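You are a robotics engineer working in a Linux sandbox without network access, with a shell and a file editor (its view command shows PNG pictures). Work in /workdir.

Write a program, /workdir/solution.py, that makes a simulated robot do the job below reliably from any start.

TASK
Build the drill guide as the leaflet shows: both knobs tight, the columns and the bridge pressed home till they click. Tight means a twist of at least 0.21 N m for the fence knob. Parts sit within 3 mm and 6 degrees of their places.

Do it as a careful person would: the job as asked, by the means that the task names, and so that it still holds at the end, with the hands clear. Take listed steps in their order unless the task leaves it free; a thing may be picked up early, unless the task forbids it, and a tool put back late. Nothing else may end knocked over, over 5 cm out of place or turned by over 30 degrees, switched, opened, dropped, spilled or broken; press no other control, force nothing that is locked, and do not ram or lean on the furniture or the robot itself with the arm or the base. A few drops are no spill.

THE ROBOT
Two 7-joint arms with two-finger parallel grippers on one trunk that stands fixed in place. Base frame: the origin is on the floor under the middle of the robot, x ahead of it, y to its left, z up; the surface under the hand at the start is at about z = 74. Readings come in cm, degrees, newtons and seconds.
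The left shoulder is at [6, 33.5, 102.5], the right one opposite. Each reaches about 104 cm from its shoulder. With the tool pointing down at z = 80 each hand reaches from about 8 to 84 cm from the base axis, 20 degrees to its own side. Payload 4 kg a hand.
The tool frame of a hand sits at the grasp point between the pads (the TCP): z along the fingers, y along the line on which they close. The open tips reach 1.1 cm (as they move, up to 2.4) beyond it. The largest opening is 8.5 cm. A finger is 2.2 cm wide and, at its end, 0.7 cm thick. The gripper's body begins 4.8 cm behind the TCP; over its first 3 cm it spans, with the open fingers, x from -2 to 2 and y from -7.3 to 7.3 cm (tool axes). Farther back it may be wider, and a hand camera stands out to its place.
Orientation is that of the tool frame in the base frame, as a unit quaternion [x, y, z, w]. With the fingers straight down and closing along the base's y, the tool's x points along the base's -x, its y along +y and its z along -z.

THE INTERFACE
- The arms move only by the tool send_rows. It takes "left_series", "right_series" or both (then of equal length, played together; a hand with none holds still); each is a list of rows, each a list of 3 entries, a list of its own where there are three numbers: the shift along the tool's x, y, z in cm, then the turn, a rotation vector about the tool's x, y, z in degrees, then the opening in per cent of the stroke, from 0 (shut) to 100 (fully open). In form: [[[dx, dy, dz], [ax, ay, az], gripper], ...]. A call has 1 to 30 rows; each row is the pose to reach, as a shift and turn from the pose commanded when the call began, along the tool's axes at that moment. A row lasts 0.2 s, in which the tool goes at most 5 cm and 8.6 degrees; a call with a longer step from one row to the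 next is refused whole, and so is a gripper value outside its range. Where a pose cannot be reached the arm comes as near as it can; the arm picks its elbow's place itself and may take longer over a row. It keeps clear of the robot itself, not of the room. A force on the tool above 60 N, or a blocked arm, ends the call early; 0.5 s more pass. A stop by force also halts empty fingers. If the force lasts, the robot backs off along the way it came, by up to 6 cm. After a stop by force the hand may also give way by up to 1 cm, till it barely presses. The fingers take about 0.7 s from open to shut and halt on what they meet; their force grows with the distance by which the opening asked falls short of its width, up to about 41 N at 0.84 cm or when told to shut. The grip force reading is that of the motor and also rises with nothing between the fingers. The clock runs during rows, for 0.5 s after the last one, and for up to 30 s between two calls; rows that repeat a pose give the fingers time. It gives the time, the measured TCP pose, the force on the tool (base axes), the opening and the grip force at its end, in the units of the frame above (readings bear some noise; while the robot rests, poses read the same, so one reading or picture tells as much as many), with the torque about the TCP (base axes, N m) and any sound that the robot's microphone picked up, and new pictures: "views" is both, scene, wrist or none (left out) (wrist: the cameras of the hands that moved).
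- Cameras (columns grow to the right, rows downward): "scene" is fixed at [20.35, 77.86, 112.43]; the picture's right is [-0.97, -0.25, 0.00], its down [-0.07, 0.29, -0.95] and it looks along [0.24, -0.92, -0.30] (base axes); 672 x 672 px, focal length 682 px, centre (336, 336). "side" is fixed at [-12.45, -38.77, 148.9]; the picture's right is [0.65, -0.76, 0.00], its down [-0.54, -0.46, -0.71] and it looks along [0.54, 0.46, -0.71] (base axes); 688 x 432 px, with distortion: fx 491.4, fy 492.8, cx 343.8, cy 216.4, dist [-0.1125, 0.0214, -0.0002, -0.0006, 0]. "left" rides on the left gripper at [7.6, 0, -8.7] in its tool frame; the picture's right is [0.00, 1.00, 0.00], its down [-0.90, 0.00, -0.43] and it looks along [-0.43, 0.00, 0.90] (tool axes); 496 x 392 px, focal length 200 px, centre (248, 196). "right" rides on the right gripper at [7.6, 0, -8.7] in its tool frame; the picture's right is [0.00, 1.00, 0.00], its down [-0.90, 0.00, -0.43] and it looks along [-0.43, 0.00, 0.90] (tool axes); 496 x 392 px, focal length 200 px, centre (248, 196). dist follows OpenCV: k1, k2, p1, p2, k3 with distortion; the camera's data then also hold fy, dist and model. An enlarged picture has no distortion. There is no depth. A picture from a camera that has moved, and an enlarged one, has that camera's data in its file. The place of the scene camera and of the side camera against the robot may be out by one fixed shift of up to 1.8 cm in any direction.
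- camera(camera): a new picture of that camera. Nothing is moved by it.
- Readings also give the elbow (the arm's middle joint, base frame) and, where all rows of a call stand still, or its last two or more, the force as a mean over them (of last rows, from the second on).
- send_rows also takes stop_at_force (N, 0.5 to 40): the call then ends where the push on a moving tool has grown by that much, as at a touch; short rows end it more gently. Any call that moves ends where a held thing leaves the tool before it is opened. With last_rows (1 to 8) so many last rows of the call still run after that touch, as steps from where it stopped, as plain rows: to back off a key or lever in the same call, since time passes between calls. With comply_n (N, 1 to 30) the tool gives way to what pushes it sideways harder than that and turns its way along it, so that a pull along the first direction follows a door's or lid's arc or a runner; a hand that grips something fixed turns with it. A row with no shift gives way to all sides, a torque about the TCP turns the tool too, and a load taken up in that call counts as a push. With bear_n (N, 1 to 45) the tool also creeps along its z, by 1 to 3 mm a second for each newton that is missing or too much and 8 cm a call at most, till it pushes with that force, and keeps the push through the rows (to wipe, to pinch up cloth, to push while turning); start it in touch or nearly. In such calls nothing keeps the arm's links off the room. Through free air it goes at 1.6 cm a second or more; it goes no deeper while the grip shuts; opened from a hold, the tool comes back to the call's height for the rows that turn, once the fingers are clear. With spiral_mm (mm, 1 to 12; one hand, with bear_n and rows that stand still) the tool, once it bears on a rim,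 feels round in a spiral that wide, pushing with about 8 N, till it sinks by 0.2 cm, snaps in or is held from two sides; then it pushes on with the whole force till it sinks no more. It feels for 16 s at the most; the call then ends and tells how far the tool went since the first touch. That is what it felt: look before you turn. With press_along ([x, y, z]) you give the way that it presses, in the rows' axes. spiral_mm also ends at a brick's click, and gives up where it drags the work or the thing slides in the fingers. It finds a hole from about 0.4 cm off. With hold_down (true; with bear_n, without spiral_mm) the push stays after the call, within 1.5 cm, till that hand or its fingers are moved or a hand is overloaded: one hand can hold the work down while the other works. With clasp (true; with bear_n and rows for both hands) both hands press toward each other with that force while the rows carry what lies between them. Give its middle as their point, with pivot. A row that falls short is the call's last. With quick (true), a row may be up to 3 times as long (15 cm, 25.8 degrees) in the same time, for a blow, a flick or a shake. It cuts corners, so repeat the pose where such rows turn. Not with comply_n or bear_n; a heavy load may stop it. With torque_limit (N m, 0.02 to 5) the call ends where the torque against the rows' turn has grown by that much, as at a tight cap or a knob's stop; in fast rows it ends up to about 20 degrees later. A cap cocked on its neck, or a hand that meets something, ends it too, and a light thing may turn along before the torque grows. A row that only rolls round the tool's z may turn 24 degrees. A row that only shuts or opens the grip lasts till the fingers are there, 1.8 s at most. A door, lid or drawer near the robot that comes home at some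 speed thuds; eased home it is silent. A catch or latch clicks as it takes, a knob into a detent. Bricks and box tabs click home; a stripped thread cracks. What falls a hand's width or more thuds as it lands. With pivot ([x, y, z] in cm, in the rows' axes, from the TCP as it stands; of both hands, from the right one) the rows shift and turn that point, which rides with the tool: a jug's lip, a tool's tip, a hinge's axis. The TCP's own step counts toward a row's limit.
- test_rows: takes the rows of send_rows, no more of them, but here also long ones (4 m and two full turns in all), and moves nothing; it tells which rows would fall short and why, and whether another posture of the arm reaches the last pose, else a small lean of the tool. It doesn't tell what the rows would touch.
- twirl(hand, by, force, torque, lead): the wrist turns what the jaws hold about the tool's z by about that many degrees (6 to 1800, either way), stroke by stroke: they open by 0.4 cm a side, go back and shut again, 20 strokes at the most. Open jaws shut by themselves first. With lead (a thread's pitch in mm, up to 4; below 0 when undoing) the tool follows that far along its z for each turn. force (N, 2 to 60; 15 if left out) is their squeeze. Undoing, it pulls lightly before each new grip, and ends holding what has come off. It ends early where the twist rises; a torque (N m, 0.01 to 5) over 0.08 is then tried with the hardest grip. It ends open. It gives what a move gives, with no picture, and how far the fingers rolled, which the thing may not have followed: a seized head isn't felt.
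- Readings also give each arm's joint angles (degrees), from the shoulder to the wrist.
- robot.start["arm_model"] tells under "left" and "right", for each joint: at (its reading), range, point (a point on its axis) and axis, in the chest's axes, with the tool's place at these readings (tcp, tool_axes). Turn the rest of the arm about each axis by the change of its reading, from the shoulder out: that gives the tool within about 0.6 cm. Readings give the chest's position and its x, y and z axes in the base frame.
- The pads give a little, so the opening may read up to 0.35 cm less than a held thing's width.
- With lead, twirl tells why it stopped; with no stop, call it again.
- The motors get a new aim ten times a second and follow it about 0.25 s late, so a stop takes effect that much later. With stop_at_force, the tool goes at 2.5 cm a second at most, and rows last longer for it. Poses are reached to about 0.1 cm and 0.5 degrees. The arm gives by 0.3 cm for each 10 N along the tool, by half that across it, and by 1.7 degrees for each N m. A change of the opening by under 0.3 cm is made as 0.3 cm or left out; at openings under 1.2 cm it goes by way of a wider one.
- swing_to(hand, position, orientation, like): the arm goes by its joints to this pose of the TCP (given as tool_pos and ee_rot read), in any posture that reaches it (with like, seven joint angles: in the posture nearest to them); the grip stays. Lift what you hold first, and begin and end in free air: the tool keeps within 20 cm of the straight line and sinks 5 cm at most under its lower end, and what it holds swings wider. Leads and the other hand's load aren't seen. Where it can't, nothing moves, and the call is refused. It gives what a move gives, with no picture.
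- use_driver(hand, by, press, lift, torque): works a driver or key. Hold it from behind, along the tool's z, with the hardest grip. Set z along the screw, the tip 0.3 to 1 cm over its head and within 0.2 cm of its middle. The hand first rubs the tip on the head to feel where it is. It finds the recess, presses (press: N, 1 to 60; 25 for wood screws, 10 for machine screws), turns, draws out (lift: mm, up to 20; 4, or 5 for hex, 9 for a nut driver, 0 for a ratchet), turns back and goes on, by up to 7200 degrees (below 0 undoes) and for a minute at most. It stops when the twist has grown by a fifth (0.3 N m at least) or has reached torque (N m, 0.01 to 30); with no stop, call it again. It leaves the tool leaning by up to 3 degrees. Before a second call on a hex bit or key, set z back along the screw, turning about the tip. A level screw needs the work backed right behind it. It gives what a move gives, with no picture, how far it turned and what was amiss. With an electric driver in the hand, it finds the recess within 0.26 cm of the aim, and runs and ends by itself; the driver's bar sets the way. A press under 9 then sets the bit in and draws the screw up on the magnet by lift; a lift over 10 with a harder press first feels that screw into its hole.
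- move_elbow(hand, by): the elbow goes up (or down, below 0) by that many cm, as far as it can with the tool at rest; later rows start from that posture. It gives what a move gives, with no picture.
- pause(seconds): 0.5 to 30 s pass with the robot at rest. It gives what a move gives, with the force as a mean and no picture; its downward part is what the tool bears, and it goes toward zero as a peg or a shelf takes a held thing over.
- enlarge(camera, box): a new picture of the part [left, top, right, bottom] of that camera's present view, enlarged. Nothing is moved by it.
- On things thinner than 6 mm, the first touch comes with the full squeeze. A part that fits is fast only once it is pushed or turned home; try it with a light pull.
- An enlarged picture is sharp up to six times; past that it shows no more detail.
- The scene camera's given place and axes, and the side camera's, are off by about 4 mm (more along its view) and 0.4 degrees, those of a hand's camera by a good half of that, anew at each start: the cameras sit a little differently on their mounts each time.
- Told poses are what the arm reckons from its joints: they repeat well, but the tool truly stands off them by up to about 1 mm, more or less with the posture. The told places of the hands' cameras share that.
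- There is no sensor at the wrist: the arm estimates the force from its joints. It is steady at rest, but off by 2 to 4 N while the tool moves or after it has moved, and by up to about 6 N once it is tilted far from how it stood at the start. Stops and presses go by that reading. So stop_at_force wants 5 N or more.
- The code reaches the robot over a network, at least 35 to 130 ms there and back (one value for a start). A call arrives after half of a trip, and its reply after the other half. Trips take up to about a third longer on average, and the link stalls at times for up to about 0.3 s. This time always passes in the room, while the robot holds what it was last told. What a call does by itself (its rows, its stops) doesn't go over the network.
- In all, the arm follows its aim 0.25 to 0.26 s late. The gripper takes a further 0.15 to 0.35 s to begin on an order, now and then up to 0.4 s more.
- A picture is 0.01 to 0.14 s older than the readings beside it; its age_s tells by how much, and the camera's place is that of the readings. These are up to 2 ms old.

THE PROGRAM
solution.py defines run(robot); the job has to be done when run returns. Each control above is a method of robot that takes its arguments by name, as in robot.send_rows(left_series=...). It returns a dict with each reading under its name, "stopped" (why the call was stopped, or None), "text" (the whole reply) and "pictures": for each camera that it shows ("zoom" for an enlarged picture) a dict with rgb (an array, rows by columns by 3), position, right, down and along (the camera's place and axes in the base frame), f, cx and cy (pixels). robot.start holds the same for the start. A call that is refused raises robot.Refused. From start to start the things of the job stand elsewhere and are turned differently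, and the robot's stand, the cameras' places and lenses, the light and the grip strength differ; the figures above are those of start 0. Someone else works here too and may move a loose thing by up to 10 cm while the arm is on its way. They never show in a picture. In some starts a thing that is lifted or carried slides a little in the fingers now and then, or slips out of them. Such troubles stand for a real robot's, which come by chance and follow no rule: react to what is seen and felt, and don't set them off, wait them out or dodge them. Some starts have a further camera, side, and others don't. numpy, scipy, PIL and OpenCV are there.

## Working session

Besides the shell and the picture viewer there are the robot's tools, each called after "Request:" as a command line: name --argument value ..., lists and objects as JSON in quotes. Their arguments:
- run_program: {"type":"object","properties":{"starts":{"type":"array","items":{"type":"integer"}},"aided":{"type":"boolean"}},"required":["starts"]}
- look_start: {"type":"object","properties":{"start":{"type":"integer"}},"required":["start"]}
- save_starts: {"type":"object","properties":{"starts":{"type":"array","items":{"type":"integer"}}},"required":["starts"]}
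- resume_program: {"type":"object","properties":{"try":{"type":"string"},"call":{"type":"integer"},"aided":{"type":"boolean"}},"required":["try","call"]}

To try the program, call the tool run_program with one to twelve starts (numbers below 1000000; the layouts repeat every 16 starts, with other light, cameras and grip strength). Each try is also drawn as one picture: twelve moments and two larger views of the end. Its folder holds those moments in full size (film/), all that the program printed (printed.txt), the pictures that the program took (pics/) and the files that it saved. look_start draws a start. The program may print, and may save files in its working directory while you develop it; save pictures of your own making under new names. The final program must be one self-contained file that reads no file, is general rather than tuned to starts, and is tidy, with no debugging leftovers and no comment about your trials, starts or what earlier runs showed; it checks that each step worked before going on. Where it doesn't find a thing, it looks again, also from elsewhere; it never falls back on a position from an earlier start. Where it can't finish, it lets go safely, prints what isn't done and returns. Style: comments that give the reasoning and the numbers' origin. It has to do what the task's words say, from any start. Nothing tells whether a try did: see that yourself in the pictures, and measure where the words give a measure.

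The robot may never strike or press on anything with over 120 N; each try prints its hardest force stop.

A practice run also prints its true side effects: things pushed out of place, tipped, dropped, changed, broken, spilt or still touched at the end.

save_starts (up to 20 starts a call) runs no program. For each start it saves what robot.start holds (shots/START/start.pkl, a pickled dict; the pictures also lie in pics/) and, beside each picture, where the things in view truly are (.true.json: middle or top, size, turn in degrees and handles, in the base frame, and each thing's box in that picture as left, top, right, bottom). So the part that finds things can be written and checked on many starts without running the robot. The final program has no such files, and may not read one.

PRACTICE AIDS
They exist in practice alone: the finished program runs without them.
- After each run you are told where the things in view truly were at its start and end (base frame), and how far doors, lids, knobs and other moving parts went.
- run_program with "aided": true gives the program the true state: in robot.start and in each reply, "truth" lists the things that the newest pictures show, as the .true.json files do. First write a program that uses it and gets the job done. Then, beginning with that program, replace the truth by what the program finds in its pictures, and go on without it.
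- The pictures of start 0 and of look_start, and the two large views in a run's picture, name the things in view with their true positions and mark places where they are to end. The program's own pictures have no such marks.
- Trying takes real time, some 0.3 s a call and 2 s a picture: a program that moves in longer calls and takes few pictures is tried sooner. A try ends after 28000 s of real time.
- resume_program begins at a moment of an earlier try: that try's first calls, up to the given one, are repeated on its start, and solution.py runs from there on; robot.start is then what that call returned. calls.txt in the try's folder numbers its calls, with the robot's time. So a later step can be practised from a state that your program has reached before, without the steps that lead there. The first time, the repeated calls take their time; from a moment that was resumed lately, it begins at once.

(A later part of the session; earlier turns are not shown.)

```bash
cd /workdir/dev; ls -la; wc -l *.py; cat a_geom.py b_parts.py
```

```text
total 200
drwxr-xr-x 3 agent agent  4096 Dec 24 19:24 .
drwxr-xr-x 7 agent agent  4096 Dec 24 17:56 ..
-rw-r--r-- 1 agent agent   278 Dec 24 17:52 M13left.pkl
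-rw-r--r-- 1 agent agent   278 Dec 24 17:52 M13right.pkl
-rw-r--r-- 1 agent agent 11775 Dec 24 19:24 a_geom.py
-rw-r--r-- 1 agent agent  6051 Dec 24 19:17 b_parts.py
-rw-r--r-- 1 agent agent 12181 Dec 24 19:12 c_fit.py
drwxr-xr-x 2 agent agent  4096 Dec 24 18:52 cache
-rw-r--r-- 1 agent agent 18630 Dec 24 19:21 d_find.py
-rw-r--r-- 1 agent agent  3490 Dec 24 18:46 dv.py
-rw-r--r-- 1 agent agent 10911 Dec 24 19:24 e_arm.py
-rw-r--r-- 1 agent agent 12225 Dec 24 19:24 f_plan.py
-rw-r--r-- 1 agent agent  1594 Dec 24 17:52 kin.py
-rw-r--r-- 1 agent agent   983 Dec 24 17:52 kin_body.py
-rw-r--r-- 1 agent agent  1960 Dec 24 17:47 meas.py
-rw-r--r-- 1 agent agent   464 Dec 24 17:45 mont.py
-rw-r--r-- 1 agent agent  2573 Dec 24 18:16 p12.py
-rw-r--r-- 1 agent agent  2668 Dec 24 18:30 p_survey.py
-rw-r--r-- 1 agent agent  3775 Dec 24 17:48 probe_lib.py
-rw-r--r-- 1 agent agent   400 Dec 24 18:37 t1.py
-rw-r--r-- 1 agent agent   957 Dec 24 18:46 t10.py
-rw-r--r-- 1 agent agent   838 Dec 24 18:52 t11.py
-rw-r--r-- 1 agent agent   872 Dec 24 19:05 t12.py
-rw-r--r-- 1 agent agent   291 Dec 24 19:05 t13.py
-rw-r--r-- 1 agent agent   606 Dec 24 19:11 t14.py
-rw-r--r-- 1 agent agent   812 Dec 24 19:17 t15.py
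-rw-r--r-- 1 agent agent  1499 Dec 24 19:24 t16.py
-rw-r--r-- 1 agent agent  1612 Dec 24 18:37 t2.py
-rw-r--r-- 1 agent agent   437 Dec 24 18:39 t3.py
-rw-r--r-- 1 agent agent   524 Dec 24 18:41 t4.py
-rw-r--r-- 1 agent agent  1246 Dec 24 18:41 t5.py
-rw-r--r-- 1 agent agent   501 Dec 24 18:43 t6.py
-rw-r--r-- 1 agent agent   440 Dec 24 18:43 t7.py
-rw-r--r-- 1 agent agent   800 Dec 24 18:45 t8.py
-rw-r--r-- 1 agent agent   690 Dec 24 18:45 t9.py
-rw-r--r-- 1 agent agent  1663 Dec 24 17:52 t_cal.py
-rw-r--r-- 1 agent agent  3852 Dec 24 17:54 t_dims.py
   273 a_geom.py
    92 b_parts.py
   247 c_fit.py
   343 d_find.py
    55 dv.py
   237 e_arm.py
   223 f_plan.py
    23 kin.py
    17 kin_body.py
    34 meas.py
    10 mont.py
    41 p12.py
    44 p_survey.py
    62 probe_lib.py
     5 t1.py
    14 t10.py
    15 t11.py
    13 t12.py
     6 t13.py
    11 t14.py
    10 t15.py
    21 t16.py
    29 t2.py
     8 t3.py
    11 t4.py
    22 t5.py
    13 t6.py
     8 t7.py
    12 t8.py
    10 t9.py
    29 t_cal.py
    44 t_dims.py
  1982 total
import functools
import itertools

import cv2
import numpy as np
from scipy import ndimage
from scipy.spatial.transform import Rotation

UP = np.array([0.0, 0.0, 1.0])


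# ---------------------------------------------------------------------------
# Poses (4 x 4 matrices; cm and degrees throughout)
# ---------------------------------------------------------------------------

def norm(v):
    return np.linalg.norm(v, axis=-1)


def unit(v):
    v = np.asarray(v, float)
    return v / np.maximum(norm(v), 1e-9)[..., None]


def rot(vector):
    return Rotation.from_rotvec(np.radians(vector)).as_matrix()


def rotvec(R):
    return np.degrees(Rotation.from_matrix(R).as_rotvec())


def rot_z(angle):
    return rot(np.multiply.outer(angle, UP))


def rot_between(a, b):
    """The shortest turn that takes direction a to direction b."""
    axis = np.cross(a, b)
    angle = np.degrees(np.arctan2(norm(axis), np.dot(a, b)))
    if norm(axis) < 1e-6:
        axis = np.cross(a, [0.6, 0.48, 0.64])
    return rot(unit(axis) * angle)


def angle_about(a, b, axis):
    return np.degrees(np.arctan2((np.cross(a, b) * axis).sum(-1), (a * b).sum(-1)))


def wrap(angle):
    return (angle + 180.0) % 360.0 - 180.0


def pose(p=(0, 0, 0), R=np.eye(3)):
    p, R = np.asarray(p, float), np.asarray(R, float)
    T = np.zeros(np.broadcast_shapes(p.shape[:-1], R.shape[:-2]) + (4, 4))
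    T[..., :3, :3], T[..., :3, 3], T[..., 3, 3] = R, p, 1.0
    return T


def inv(T):
    return np.linalg.inv(T)


def apply(T, points):
    """Points (n, 3) in the frame T, or in each of a stack of frames."""
    points = np.asarray(points, float)
    if T.ndim == 2:
        return points @ T[:3, :3].T + T[:3, 3]
    return points @ np.swapaxes(T[..., :3, :3], -1, -2) + T[..., None, :3, 3]


def shifted(T, shift):
    T = T.copy()
    T[..., :3, 3] += shift
    return T


def near(a, b, cm, degrees):
    return norm(a[:3, 3] - b[:3, 3]) < cm and norm(rotvec(a[:3, :3].T @ b[:3, :3])) < degrees


def tilt_of(T):
    return np.degrees(np.arccos(np.clip(T[..., 2, 2], -1, 1)))


def yaw_of(T):
    return np.degrees(np.arctan2(T[1, 0], T[0, 0]))


# ---------------------------------------------------------------------------
# Shapes: one description serves for pictures, for hiding and for clearance
# ---------------------------------------------------------------------------

class Prism:
    """An upright prism on a rounded rectangle; a cylinder is the fully rounded case."""

    def __init__(self, x, y, half_x, half_y, z0, z1, radius=0.0, turn=0.0, chamfer=0.0, paint=True):
        self.centre = np.array([x, y], float)
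        self.core = np.array([half_x, half_y], float) - radius
        self.z0, self.z1, self.radius, self.chamfer = z0, z1, radius, chamfer
        self.axes = rot_z(turn)[:2, :2]
        self.paint = paint  # whether it has the colour that the shape is known by

    def across(self, points):
        """Signed distance from the side wall."""
        q = np.abs((points[..., :2] - self.centre) @ self.axes) - self.core
        a, b = q[..., 0], q[..., 1]
        return np.hypot(np.maximum(a, 0), np.maximum(b, 0)) + np.minimum(np.maximum(a, b), 0) - self.radius

    def along(self, points):
        return np.maximum(self.z0 - points[..., 2], points[..., 2] - self.z1)

    def outline(self, step):
        """Points round the wall, and their outward normals."""
        points, normals = [], []
        corners = self.core * np.array([[1, 1], [-1, 1], [-1, -1], [1, -1]])
        arc = max(2, int(np.ceil(self.radius * np.pi / 2 / step)))
        for k in range(4):
            angles = (k + np.append((np.arange(arc) + 0.5) / arc, 1)) * np.pi / 2
            ways = np.stack([np.cos(angles), np.sin(angles)], -1)
            if self.radius > 0:
                points += list(corners[k] + self.radius * ways[:-1])
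                normals += list(ways[:-1])
            side = corners[(k + 1) % 4] - corners[k]
            count = int(round(norm(side) / step))
            for i in range(count):
                points.append(corners[k] + side * (i + 0.5) / count + self.radius * ways[-1])
                normals.append(ways[-1])
        flat = np.zeros((len(points), 1))
        return (np.hstack([np.array(points) @ self.axes.T + self.centre, flat]),
                np.hstack([np.array(normals) @ self.axes.T, flat]))


def disc(diameter, z0, z1, x=0.0, y=0.0, **more):
    return Prism(x, y, diameter / 2, diameter / 2, z0, z1, diameter / 2, **more)


def box(x0, x1, y0, y1, z0, z1, radius=0.0, **more):
    return Prism((x0 + x1) / 2, (y0 + y1) / 2, abs(x1 - x0) / 2, abs(y1 - y0) / 2, z0, z1, radius, **more)


def bar(a, b, width, z0, z1):
    """A strip with round ends from a to b."""
    a, b = np.array(a, float), np.array(b, float)
    turn = np.degrees(np.arctan2(*(b - a)[::-1]))
    return Prism(*(a + b) / 2, norm(b - a) / 2 + width / 2, width / 2, z0, z1, width / 2, turn)


class Shape:
    """A union of prisms less some bores."""

    def __init__(self, solids, bores=(), step=0.25):
        self.solids, self.bores, self.step = list(solids), list(bores), step
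        self.round = all(not s.centre.any() and not s.core.any() for s in self.solids + self.bores)
        self._creases = self._skin = self._corners = self._pieces = None
        self._seen = {}
        points = np.vstack(self.corners())
        self.centre = (points.min(0) + points.max(0)) / 2
        self.reach = norm(points - self.centre).max()

    def pieces(self):
        """A spread-out shape as its single prisms, so that those far from a place can be left out."""
        if self._pieces is None:
            self._pieces = [Shape([s]) for s in self.solids] if not self.bores and len(self.solids) > 1 else [self]
        return self._pieces

    def distance(self, points, hollow=True):
        """Signed distance of points from the surface."""
        nearest = np.full(points.shape[:-1], np.inf)
        for s in self.solids:
            a, b = s.across(points), s.along(points)
            d = np.hypot(np.maximum(a, 0), np.maximum(b, 0)) + np.minimum(np.maximum(a, b), 0)
            nearest = np.minimum(nearest, np.maximum(d, (a + b + s.chamfer) * 0.707) if s.chamfer else d)
        for s in self.bores if hollow else ():
            a, b = s.across(points), s.along(points)
            mouth = np.clip(s.chamfer + b, 0, s.chamfer)
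            nearest = np.maximum(nearest, -np.maximum(a - mouth, b - 0.1))
        return nearest

    def corners(self):
        """For each prism, points whose hull it is."""
        if self._corners is None:
            self._corners = []
            for s in self.solids:
                ways = rot_z(np.arange(0, 360, 15 if s.radius else 90) + 0.01)[:, :2, 0]
                rim = (np.sign(ways) * s.core + s.radius * ways) @ s.axes.T + s.centre
                self._corners.append(np.array([(x, y, z) for x, y in rim for z in (s.z0, s.z1)]))
        return self._corners

    def creases(self):
        """Points on the sharp edges, the way that each edge runs, and whether it is a bore's."""
        if self._creases is None:
            points, ways, bored = [], [], []
            for sign, prisms in ((1, self.solids), (-1, self.bores)):
                for s in prisms:
                    p, n = s.outline(self.step)
                    rims = [(s.z0, s.chamfer), (s.z1, s.chamfer)]
                    if s.chamfer:
                        rims += [(s.z0 + s.chamfer, 0), (s.z1 - s.chamfer, 0)]
                    for z, inset in rims:
                        q = p - sign * inset * n + z * UP
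                        # Round a true edge, the solid fills more or less than half of a small circle.
                        ring = [np.cos(t) * n + np.sin(t) * UP for t in (np.arange(16) + 0.5) * np.pi / 8]
                        filled = sum((self.distance(q + 0.03 * r) < 0).astype(int) for r in ring)
                        keep = (filled > 0) & (filled < 16) & (np.abs(filled - 8) > 1)
                        points.append(q[keep])
                        ways.append(np.cross(UP, n)[keep])
                        bored.append(np.full(keep.sum(), sign < 0))
            self._creases = np.vstack(points), np.vstack(ways), np.concatenate(bored)
        return self._creases

    def flanks(self, eye):
        """Points on the lines where the side walls turn away from an eye."""
        points = [np.zeros((0, 3))]
        for s in self.solids:
            if not hasattr(s, "rim"):
                s.rim = s.outline(0.06 if s.radius else 0.1)[0]
            rays = s.rim[:, :2] - eye[:2]
            ahead = s.centre - eye[:2]
            if s.across(eye) > 0.5:
                bearing = np.arctan2(rays @ [-ahead[1], ahead[0]], rays @ ahead)
                count = max(1, int((s.z1 - s.z0 - 2 * s.chamfer) / self.step))
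                heights = s.z0 + s.chamfer + (np.arange(count) + 0.5) / count * (s.z1 - s.z0 - 2 * s.chamfer)
                points += [s.rim[k] + np.outer(heights, UP) for k in (bearing.argmin(), bearing.argmax())]
        return np.vstack(points)

    def hides(self, points, eye, margin, first):
        """Which points it hides from an eye: steps along each ray by the free distance."""
        ways = unit(eye - points)
        ends = np.minimum(norm(eye - points) - 2.5, norm(points - self.centre) + self.reach)
        out, gone = np.zeros(len(points), bool), np.full(len(points), first)
        live = np.arange(len(points))
        while len(live):
            d = self.distance(points[live] + ways[live] * gone[live, None]) - margin
            out[live[d < 0]] = True
            gone[live] += np.maximum(d, 0.06 + 0.08 * gone[live])
            live = live[(d >= 0) & (gone[live] < ends[live])]
        return out

    def edges(self, eye):
        """The creases and flanks that an eye can see."""
        spun = rot_z(np.degrees(np.arctan2(eye[1], eye[0]))) if self.round else np.eye(3)
        eye = eye @ spun
        flanks = self.flanks(eye)
        points, ways, bored = self.creases()
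        points, ways = np.vstack([points, flanks]), np.vstack([ways, np.tile(UP, (len(flanks), 1))])
        # What is hidden changes slowly with the eye's place, so it is kept for cells of about 6 degrees.
        cell = tuple(np.round(10 * unit(eye))) + (round(4 * np.log(norm(eye))), len(points))
        if cell not in self._seen:
            self._seen[cell] = (self.distance(points) > -0.03) & ~self.hides(points, eye, -0.015, 0.1)
        keep = self._seen[cell]
        return points[keep] @ spun.T, ways[keep] @ spun.T, np.pad(bored, (0, len(flanks)))[keep]

    def skin(self):
        """Points all over the surface, some 3 mm apart, their normals and whether they are painted."""
        if self._skin is None:
            points, normals, painted = [], [], []
            step = max(0.3, self.step)
            for s in self.solids:
                p, n = s.outline(step)
                count = max(2, int(round((s.z1 - s.z0) / step)))
                walls = [(p + (s.z0 + (i + 0.5) / count * (s.z1 - s.z0)) * UP, n) for i in range(count)]
                xs, ys = (np.arange(p[:, k].min() + step / 3, p[:, k].max(), step) for k in (0, 1))
                grid = np.array([(x, y, 0.0) for x in xs for y in ys]).reshape(-1, 3)
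                faces = [(grid + z * UP, np.tile(sign * UP, (len(grid), 1))) for z, sign in ((s.z0, -1), (s.z1, 1))]
                for q, m in walls + faces:
                    keep = (self.distance(q + 0.1 * m) > 0.05) & (self.distance(q - 0.1 * m) < 0)
                    points.append(q[keep])
                    normals.append(m[keep])
                    painted.append(np.full(keep.sum(), s.paint))
            self._skin = np.vstack(points), np.vstack(normals), np.concatenate(painted)
        return self._skin


# ---------------------------------------------------------------------------
# The kit. Sizes were measured in enlarged pictures of the parts. Each part's
# origin is under its axis, and its frame is turned as it sits in the guide:
# x from the fence toward the lettering, y along the line of the columns.
# ---------------------------------------------------------------------------

class Kind:
    """A kind of part.

    grips: (centre, width, height of the band that the pads can bear on, ways to close).
    rests: turns about x and y in which it can lie. Round parts are also sought leaning.
    twins: (turn, rise) after which it has nearly the same outline.
    """

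    def __init__(self, name, colour, shape, grips=(), rests=((0, 0),), reversible=False, count=1, twins=()):
        self.name, self.colour, self.shape, self.grips, self.count = name, colour, shape, grips, count
        self.rests = [rot([a, b, 0]) for a, b in rests]
        self.round, self.reversible = shape.round, reversible
        self.least_upward = 0.5 if colour == "white" else -0.3  # bare metal mirrors the board in its sides
        self.twins = [np.eye(4)] + [pose([0, 0, rise], rot(turn)) for turn, rise in twins]
        points, _, painted = shape.skin()
        self.middle = points[painted].mean(0) * ([0, 0, 1] if self.round else 1)
        self.height = max(s.z1 for s in shape.solids)
        self.radius = norm(points - self.middle).max()


ANY_WAY, ACROSS, HALF_TURN = range(0, 360, 15), (0, 180), ((0, 0, 180), 0)
BOTH_ENDS, ONE_END = ((0, 0), (0, 90), (0, 180)), ((0, 0), (0, 90))
COLUMN_AT = [np.array([1.5, y, 0.0]) for y in (-5.5, 5.5)]  # in the base's frame, as are the next two
STUD_AT = [np.array([-4.3, y, 0.0]) for y in (-3.5, 3.5)]
BUSH_AT = np.array([1.5, 0.0, 0.0])
PLATE, BOSS, STUD = 1.2, 3.8, 3.75  # heights of the base's plate, bosses and studs
LUG_AT = np.array([-2.8, 2.5, 0.0])  # in the carriage's frame

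BASE = Kind("base", "teal", Shape(
    [box(-6, 6, -8.5, 8.5, 0, PLATE, 1.4)] + [disc(3.2, PLATE, BOSS, *at[:2]) for at in COLUMN_AT]
    + [disc(0.6, PLATE, STUD, *at[:2], paint=False) for at in STUD_AT],
    [disc(2.1, 0, PLATE, *BUSH_AT[:2])] + [disc(1.45, PLATE, BOSS, *at[:2], chamfer=0.12) for at in COLUMN_AT],
    step=0.35), twins=[HALF_TURN])
FENCE = Kind("fence", "white", Shape(
    [box(-1.8, 1.8, -6.5, 6.5, 1.0, 2.2), box(-1.8, -1.35, -6.5, 6.5, 0, 1.0, paint=False)],
    [disc(0.77, 1.0, 2.2, 0.5, y) for y in (-3.5, 3.5)], step=0.3),
    [((0, y, 1.6), 3.6, 1.2, ACROSS) for y in (0, -1.5, 1.5)],
    ((0, 0), (0, 18), (0, 180), (0, -90), (0, 74)), twins=[HALF_TURN])
BUSH = Kind("bush", "brass", Shape(
    [disc(2.65, 1.1, 2.2), disc(2.0, 0, 1.1)], [disc(0.8, 0, 2.2, chamfer=0.08)]),
    [((0, 0, 1.65), 2.6, 1.1, ANY_WAY)], BOTH_ENDS)
KNOB = Kind("knob", "black", Shape(
    [disc(2.8, 0.9, 2.1), disc(1.4, 0, 0.9)], [disc(0.66, 0, 2.1)]),
    [((0, 0, 1.5), 2.8, 1.2, ANY_WAY)], BOTH_ENDS, count=2)
COLUMN = Kind("column", "steel", Shape([disc(1.4, 0, 16.6, chamfer=0.18)], step=0.2),
              [((0, 0, z), 1.4, 4.0, ANY_WAY) for z in (14.4, 11.5, 8.3)], ONE_END, reversible=True, count=2)
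SEAT = Kind("spring seat", "black", Shape([disc(2.75, 0, 1.0)], [disc(1.5, 0, 1.0, chamfer=0.08)]),
            [((0, 0, 0.5), 2.75, 1.0, ANY_WAY)], ONE_END, reversible=True, count=2)
SPRING = Kind("spring", "coil", Shape([disc(2.05, 0, 6.0)], [disc(1.65, 0, 6.0)]),
              [((0, 0, z), 2.05, 3.0, ANY_WAY) for z in (4.5, 3.0)], ONE_END, reversible=True, count=2)
CARRIAGE = Kind("carriage", "teal", Shape(
    [disc(2.4, 0, 1.1, paint=False), disc(3.6, 1.1, 5.2, paint=False), disc(4.2, 5.2, 8.2),
     box(-0.9, 0.9, -5.5, 5.5, 5.2, 8.2), disc(3.0, 5.2, 8.2, 0, -5.5), disc(3.0, 5.2, 8.2, 0, 5.5),
     bar((0, 0), LUG_AT[:2], 2.0, 7.0, 8.2), disc(2.05, 8.2, 8.47, paint=False), disc(1.05, 8.47, 10.8, paint=False)],
    [disc(1.5, 5.2, 8.2, 0, y) for y in (-5.5, 5.5)] + [disc(0.88, 7.0, 8.2, *LUG_AT[:2])], step=0.3),
    [((0, 0, 6.9), 4.2, 2.6, (20, 28, 200, 208)), ((0, 0, 3.4), 3.6, 3.0, ANY_WAY)],
    ((0, 0), (0, 80), (0, -75), (0, -100), (0, 150), (0, -150)), twins=[HALF_TURN])
RING = Kind("stop ring", "red", Shape([disc(2.55, 0, 1.2)], [disc(1.5, 0, 1.2, chamfer=0.06)]),
            [((0, 0, 0.6), 2.55, 1.2, ANY_WAY)], ONE_END, reversible=True)
STOP = Kind("depth stop", "brass", Shape([disc(1.8, 4.5, 6.0), disc(0.8, 0, 4.5, paint=False)], step=0.2),
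            [((0, 0, 5.25), 1.8, 1.5, ANY_WAY)], BOTH_ENDS)
BRIDGE = Kind("bridge", "black", Shape(
    [disc(2.7, 0, 1.6, 0, y) for y in (-5.5, 5.5)] + [bar((0, s * 5.5), (3.4, s * 3.4), 1.8, 0, 1.6) for s in (-1, 1)]
    + [bar((3.4, -3.4), (3.4, 3.4), 1.8, 0, 1.6)], [disc(1.45, 0, 1.0, 0, y) for y in (-5.5, 5.5)], step=0.3),
    [((3.4, 0, 0.8), 1.8, 1.6, ACROSS)], ((0, 0), (0, 180)), twins=[((180, 0, 0), 1.6)])
# Large parts are sought first, so that they can't be taken for small ones; look-alikes go together.
FAMILIES = [COLUMN], [CARRIAGE], [BRIDGE], [FENCE], [SPRING], [RING], [STOP, BUSH], [KNOB, SEAT]

# The parts board: origin on its top, under the place that it leaves for the base.
BOARD_THICK = 1.2
BOARD = Shape([box(-20, 13, -29, 29, -BOARD_THICK, 0)], step=0.6)
COLUMN_RACK = [np.array([9.0, y, 0.0]) for y in (18.5, 25.0)]
FIXTURES = Shape(
    [box(-17.2, -13.6, 10.7, 14.3, 0, 1.5, 0.3), box(-15.8, -12.2, -27.3, -23.7, 0, 4.5, 0.3),
     box(-15.5, -13.3, -5, 5, 0, 1.2)]
    + [box(x - 1.6, x + 1.6, y - 1.6, y + 1.6, 0, 3.0, 0.3) for x, y, _ in COLUMN_RACK]
    + [disc(1.3, 0, 2.0, 1, y) for y in (18.5, 25.0)]
    + [disc(d, 0, top, 7.4, y) for y in (-25.5, -14.5) for d, top in ((2.2, 5.6), (1.2, 6.8))], step=0.3)

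# What else stands on the bench, with heights from the table's top.
TUB = Shape([box(-15.1, 15.1, -11.6, 11.6, 0, 8.5, 2.0)], [box(-14.4, 14.4, -10.9, 10.9, 0.5, 8.5, 1.4)], step=0.6)
TUB_HEAP = Shape([box(-12, 12, -9, 9, 0, 14.5, 4.0)])
PILE_STEPS = ((0.5, 4.2), (3.0, 7.5))  # (inset, height): the folded shirts, and what lies on them
LEAFLET_HEIGHT, LEAFLET_SLOPE = 26.0, 1.2
```

```bash
cd /workdir/dev; cat c_fit.py
```

```text
# ---------------------------------------------------------------------------
# Pictures, and fitting a shape's edges to them
# ---------------------------------------------------------------------------

BOARD_RGB = np.array([140, 118, 91], np.float32)  # the board's brown under middling light


class Lens:
    """What is learnt about a camera: the correction to its told pose, and its colour gains."""

    def __init__(self):
        self.mount, self.gains = np.eye(4), np.ones(3, np.float32)


class View:
    """A picture with its camera. `screens` are the (shape, pose) of the own fingers and their load."""

    def __init__(self, picture, lens, screens=()):
        self.rgb, self.lens, self.screens = np.asarray(picture["rgb"]), lens, list(screens)
        u, _, vt = np.linalg.svd(np.stack([picture["right"], picture["down"], picture["along"]], 1))
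        self.told = pose(picture["position"], u @ vt)
        self.f, self.middle = picture["f"], np.array([picture["cx"], picture["cy"]]) - 0.5
        self.colours = {}
        self.logs = np.log(cv2.GaussianBlur(self.rgb.astype(np.float32), (0, 0), 0.7) / BOARD_RGB + 0.05)
        # The root evens out contrast between black and bright parts.
        self.tone = cv2.GaussianBlur(np.sqrt(self.rgb.astype(np.float32) + 8), (0, 0), 0.9)

    @property
    def frame(self):
        return self.told @ self.lens.mount

    @property
    def eye(self):
        return self.frame[:3, 3]

    def hues(self):
        """Brightness, redness and blueness: logarithms against the board's brown, so light and camera drop out."""
        red, green, blue = np.moveaxis(self.logs + np.log(self.lens.gains), -1, 0)
        return green, red - green, blue - green

    def project(self, points):
        frame = self.frame
        q = (points - frame[:3, 3]) @ frame[:3, :3]
        return self.middle + self.f * q[..., :2] / np.maximum(q[..., 2:], 0.5)

    def inside(self, pixels, margin=3):
        return ((pixels > margin) & (pixels < np.array(self.rgb.shape[1::-1]) - 1 - margin)).all(-1)

    def scale(self, point):
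        """Pixels per cm at a point."""
        return self.f / max((point - self.eye) @ self.frame[:3, 2], 0.5)

    def covered(self, bodies):
        """A mask of the pixels that the bodies take up."""
        mask = np.zeros(self.rgb.shape[:2], np.uint8)
        for shape, T in bodies:
            for corners in shape.corners():
                cv2.fillConvexPoly(mask, cv2.convexHull(np.rint(self.project(apply(T, corners))).astype(np.int32)), 1)
        return mask

    def in_front(self, points, others):
        """Those of the fingers and the other bodies that lie roughly in line with the points."""
        ways = unit(points - self.eye)
        way = unit(ways.mean(0))
        cone, bodies = np.arccos(min((ways @ way).min(), 1)), []
        for shape, T in self.screens + list(others):
            for piece in shape.pieces():
                ahead = apply(T, piece.centre) - self.eye
                if np.arccos(min(unit(ahead) @ way, 1)) < cone + np.arcsin(min((piece.reach + 0.6) / norm(ahead), 1)):
                    bodies.append((piece, T))
        return bodies

    def shows(self, points, others=()):
        """Which points are in the picture and hidden neither by the fingers nor by the other bodies."""
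        keep = self.inside(self.project(points))
        for shape, T in self.in_front(points[keep], others) if keep.any() else ():
            back = inv(T)
            keep[keep] = ~shape.hides(apply(back, points[keep]), apply(back, self.eye), 0.08, 0.25)
        return keep


def sample(image, pixels):
    """The image at pixels (..., n, 2), interpolated."""
    flat = pixels.reshape(-1, pixels.shape[-2], 2).astype(np.float32)
    parts = [cv2.remap(image, flat[i:i + 30000], None, cv2.INTER_LINEAR, borderMode=cv2.BORDER_REPLICATE)
             for i in range(0, len(flat), 30000)]
    return np.concatenate(parts).reshape(pixels.shape[:-1] + image.shape[2:])


class Edges:
    """The edges of a shape at pose T that a view should show, and the contrast found across each."""

    def __init__(self, shape, T, view, others=None):
        points, ways, bored = shape.edges(apply(inv(T), view.eye))
        world = apply(T, points)
        keep = view.inside(view.project(world)) if others is None else view.shows(world, others)
        self.view, self.points, self.ways, self.bored = view, points[keep], ways[keep], bored[keep]

    def scan(self, T, reach):
        """Looks `reach` cm to either side of each edge."""
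        view, world = self.view, apply(T, self.points)
        self.pixels = view.project(world)
        along = unit(view.project(world + 0.02 * self.ways @ T[:3, :3].T) - self.pixels)
        self.normals = np.stack([-along[:, 1], along[:, 0]], -1)
        self.span = max(reach * view.scale(world.mean(0)), 2.0)
        self.step = max(0.6, self.span / 14)
        count = int(self.span / self.step)
        offsets = np.arange(-count - 2, count + 3) * self.step
        line = self.pixels[:, None] + offsets[:, None] * self.normals[:, None]
        # Averaging along the edge quiets the grain and edges that cross it.
        tones = sum(sample(view.tone, line + k * along[:, None]) for k in (-2.0, 0.0, 2.0)) / 3
        slope = norm(tones[:, 2:] - tones[:, :-2]) / min(2 * self.step, 2.4)
        a, b, c = slope[:, :-2], slope[:, 1:-1], slope[:, 2:]
        self.peaks = offsets[2:-2] + self.step * np.clip(0.5 * (a - c) / np.minimum(a - 2 * b + c, -1e-6), -0.5, 0.5)
        self.strength = np.where((b >= a) & (b > c) & (b > 0.07), b / (b + 0.35), 0)

    def match(self, T, reach):
        """Takes for each edge the strongest contrast near it."""
        self.scan(T, reach)
        rows, best = np.arange(len(self.points)), (self.strength * np.exp(-(self.peaks / self.span) ** 2)).argmax(1)
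        self.found = self.pixels + self.peaks[rows, best, None] * self.normals
        self.weight = self.strength[rows, best]

    def pulls(self, T):
        """The edges' points, their cm per pixel, and the way in which each moves across itself in the picture."""
        world, frame = apply(T, self.points), self.view.frame
        q = (world - frame[:3, 3]) @ frame[:3, :3]
        pull = np.column_stack([self.normals, -(self.normals * q[:, :2]).sum(1) / q[:, 2]]) @ frame[:3, :3].T
        return world, q[:, 2] / self.view.f, pull

    def misses(self, T, pivot, reach):
        """How far (cm) each match is off, its weight, and its rate under a shift and a turn about the pivot."""
        world, grain, pull = self.pulls(T)
        miss = ((self.found - self.view.project(world)) * self.normals).sum(1) * grain
        close = np.maximum(0.035, 0.8 * grain)
        self.borne = self.weight * np.exp(-0.5 * (miss / close) ** 2)
        # Neighbouring points err together, so each counts as good to 1 mm only.
        weight = self.weight / (1 + (miss / np.maximum(0.4 * reach, close)) ** 2) ** 2 / 0.1 ** 2
        return miss, weight, rates(world, pull, pivot)

    def votes(self, T, pivot, steps, reach, tolerance):
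        """For each of many small steps of the pose, the contrast on which the edges then lie."""
        self.scan(T, reach)
        world, grain, pull = self.pulls(T)
        count = self.peaks.shape[1]
        apart = (np.arange(count) - np.arange(count)[:, None]) * self.step * grain.mean()
        spread = (self.strength[:, None] * np.exp(-0.5 * (apart / max(tolerance, grain.mean())) ** 2)).max(-1)
        at = np.rint(rates(world, pull, pivot) @ steps.T / (grain[:, None] * self.step)).astype(int) + count // 2
        return np.take_along_axis(np.pad(spread, ((0, 0), (1, 1))), np.clip(at + 1, 0, count + 1), 1).sum(0)


def rates(points, pulls, pivot):
    return np.hstack([pulls, np.radians(np.cross(points - pivot, pulls))])


def nudged(T, step, pivot):
    """T turned about the pivot by step[3:] and moved by step[:3]."""
    R = rot(step[3:])
    return pose(pivot + step[:3] + R @ (T[:3, 3] - pivot), R @ T[:3, :3])


def edges_in(shape, T, views, others=None):
    return [e for e in (Edges(shape, T, view, others) for view in views) if len(e.points) > 5]


def support(edges):
    """The share of the edges that the pictures bear out. Bores tell which way a part lies, so they count more."""
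    borne, bored = (np.concatenate([getattr(e, name) for e in edges]) for name in ("borne", "bored"))
    return float(np.average(borne, weights=np.where(bored, max(1, min(5, 0.4 / max(bored.mean(), 0.01))), 1)))


SCATTER = np.vstack([np.zeros(6), np.random.default_rng(0).uniform(-1, 1, (600, 6))])


def settle(shape, T, views, slack, others=None, axes=np.eye(3)):
    """The pose within the slack whose edges find most contrast, and how much. It keeps a fit off wrong edges."""
    points = shape.skin()[0]
    edges = edges_in(shape, T, views, others)
    if not edges:
        return T, 0.0
    for share in (1.0, 0.45):
        steps = (SCATTER * np.array(slack) * share) @ np.kron(np.eye(2), axes.T)
        pivot = apply(T, points.mean(0))
        reach = share * (max(slack[:3]) + np.radians(max(slack[3:])) * norm(np.ptp(points, axis=0)) / 2) + 0.1
        votes = sum(e.votes(T, pivot, steps, reach, reach / 7) for e in edges) / sum(len(e.points) for e in edges)
        best = (votes * (1 - 0.03 * norm(SCATTER))).argmax()
        T = nudged(T, steps[best], pivot)
    return T, votes[best]


def fit_pose(shape, T, views, slack, others=(), axes=np.eye(3), reaches=(0.25, 0.15, 0.1, 0.07), prior=None):
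    """Moves T till the shape's edges lie on those in the views.

    slack: how far T (or the prior) may be out, in cm along and degrees about the three `axes`.
    Gives the pose and its support.
    """
    centre = shape.skin()[0].mean(0)
    prior = T if prior is None else prior
    basis = np.kron(np.eye(2), axes)
    stiffness = basis @ np.diag(1 / np.maximum(slack, 1e-3) ** 2) @ basis.T
    for round_, reach in enumerate(reaches):
        if round_ % 2 == 0:
            edges = edges_in(shape, T, views, others)
        if not edges:
            return prior, 0.0
        for e in edges:
            e.match(T, reach)
        for _ in range(3):
            pivot, H = apply(T, centre), stiffness.copy()
            g = stiffness @ np.append(apply(prior, centre) - pivot, rotvec(prior[:3, :3] @ T[:3, :3].T))
            for e in edges:
                miss, weight, J = e.misses(T, pivot, reach)
                H += J.T @ (J * weight[:, None])
                g += J.T @ (weight * miss)
            T = nudged(T, np.linalg.solve(H, g), pivot)
    return T, support(edges)


def calibrate(views, T, height_slack):
    """Finds the base's pose together with the cameras' true seats, from views of it from several sides."""
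    height = T[2, 3]
    lenses = list(dict.fromkeys(view.lens for view in views))
    # The base lies level; a hand camera sits some 3 mm and 0.3 degrees off its told place.
    stiffness = 1 / np.array([9, 9, height_slack, 0.01, 0.01, 9] + [0.3] * 6 * len(lenses)) ** 2
    for reach in (0.7, 0.5, 0.35, 0.25, 0.15, 0.1, 0.07):
        edges = edges_in(BASE.shape, T, views, ())
        for e in edges:
            e.match(T, reach)
        for _ in range(3):
            off = [(T[2, 3] - height) * UP, rotvec(T[:3, :3]) * [1, 1, 0]]
            off += [v for lens in lenses for v in (lens.mount[:3, 3], rotvec(lens.mount[:3, :3]))]
            H, g = np.diag(stiffness), -stiffness * np.concatenate(off)
            for e in edges:
                miss, weight, on_base = e.misses(T, T[:3, 3], reach)
                J, first = np.zeros((len(miss), len(g))), 6 + 6 * lenses.index(e.view.lens)
                world, _, pull = e.pulls(T)
                J[:, :6] = on_base
                J[:, first:first + 6] = -rates(world, pull, e.view.eye) @ np.kron(np.eye(2), e.view.frame[:3, :3])
                H += J.T @ (J * weight[:, None])
                g += J.T @ (weight * miss)
            step = np.linalg.solve(H, g).reshape(-1, 6)
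            T = nudged(T, step[0], T[:3, 3])
            for lens, change in zip(lenses, step[1:]):
                lens.mount = lens.mount @ pose(change[:3], rot(change[3:]))
    return T, support(edges)
```

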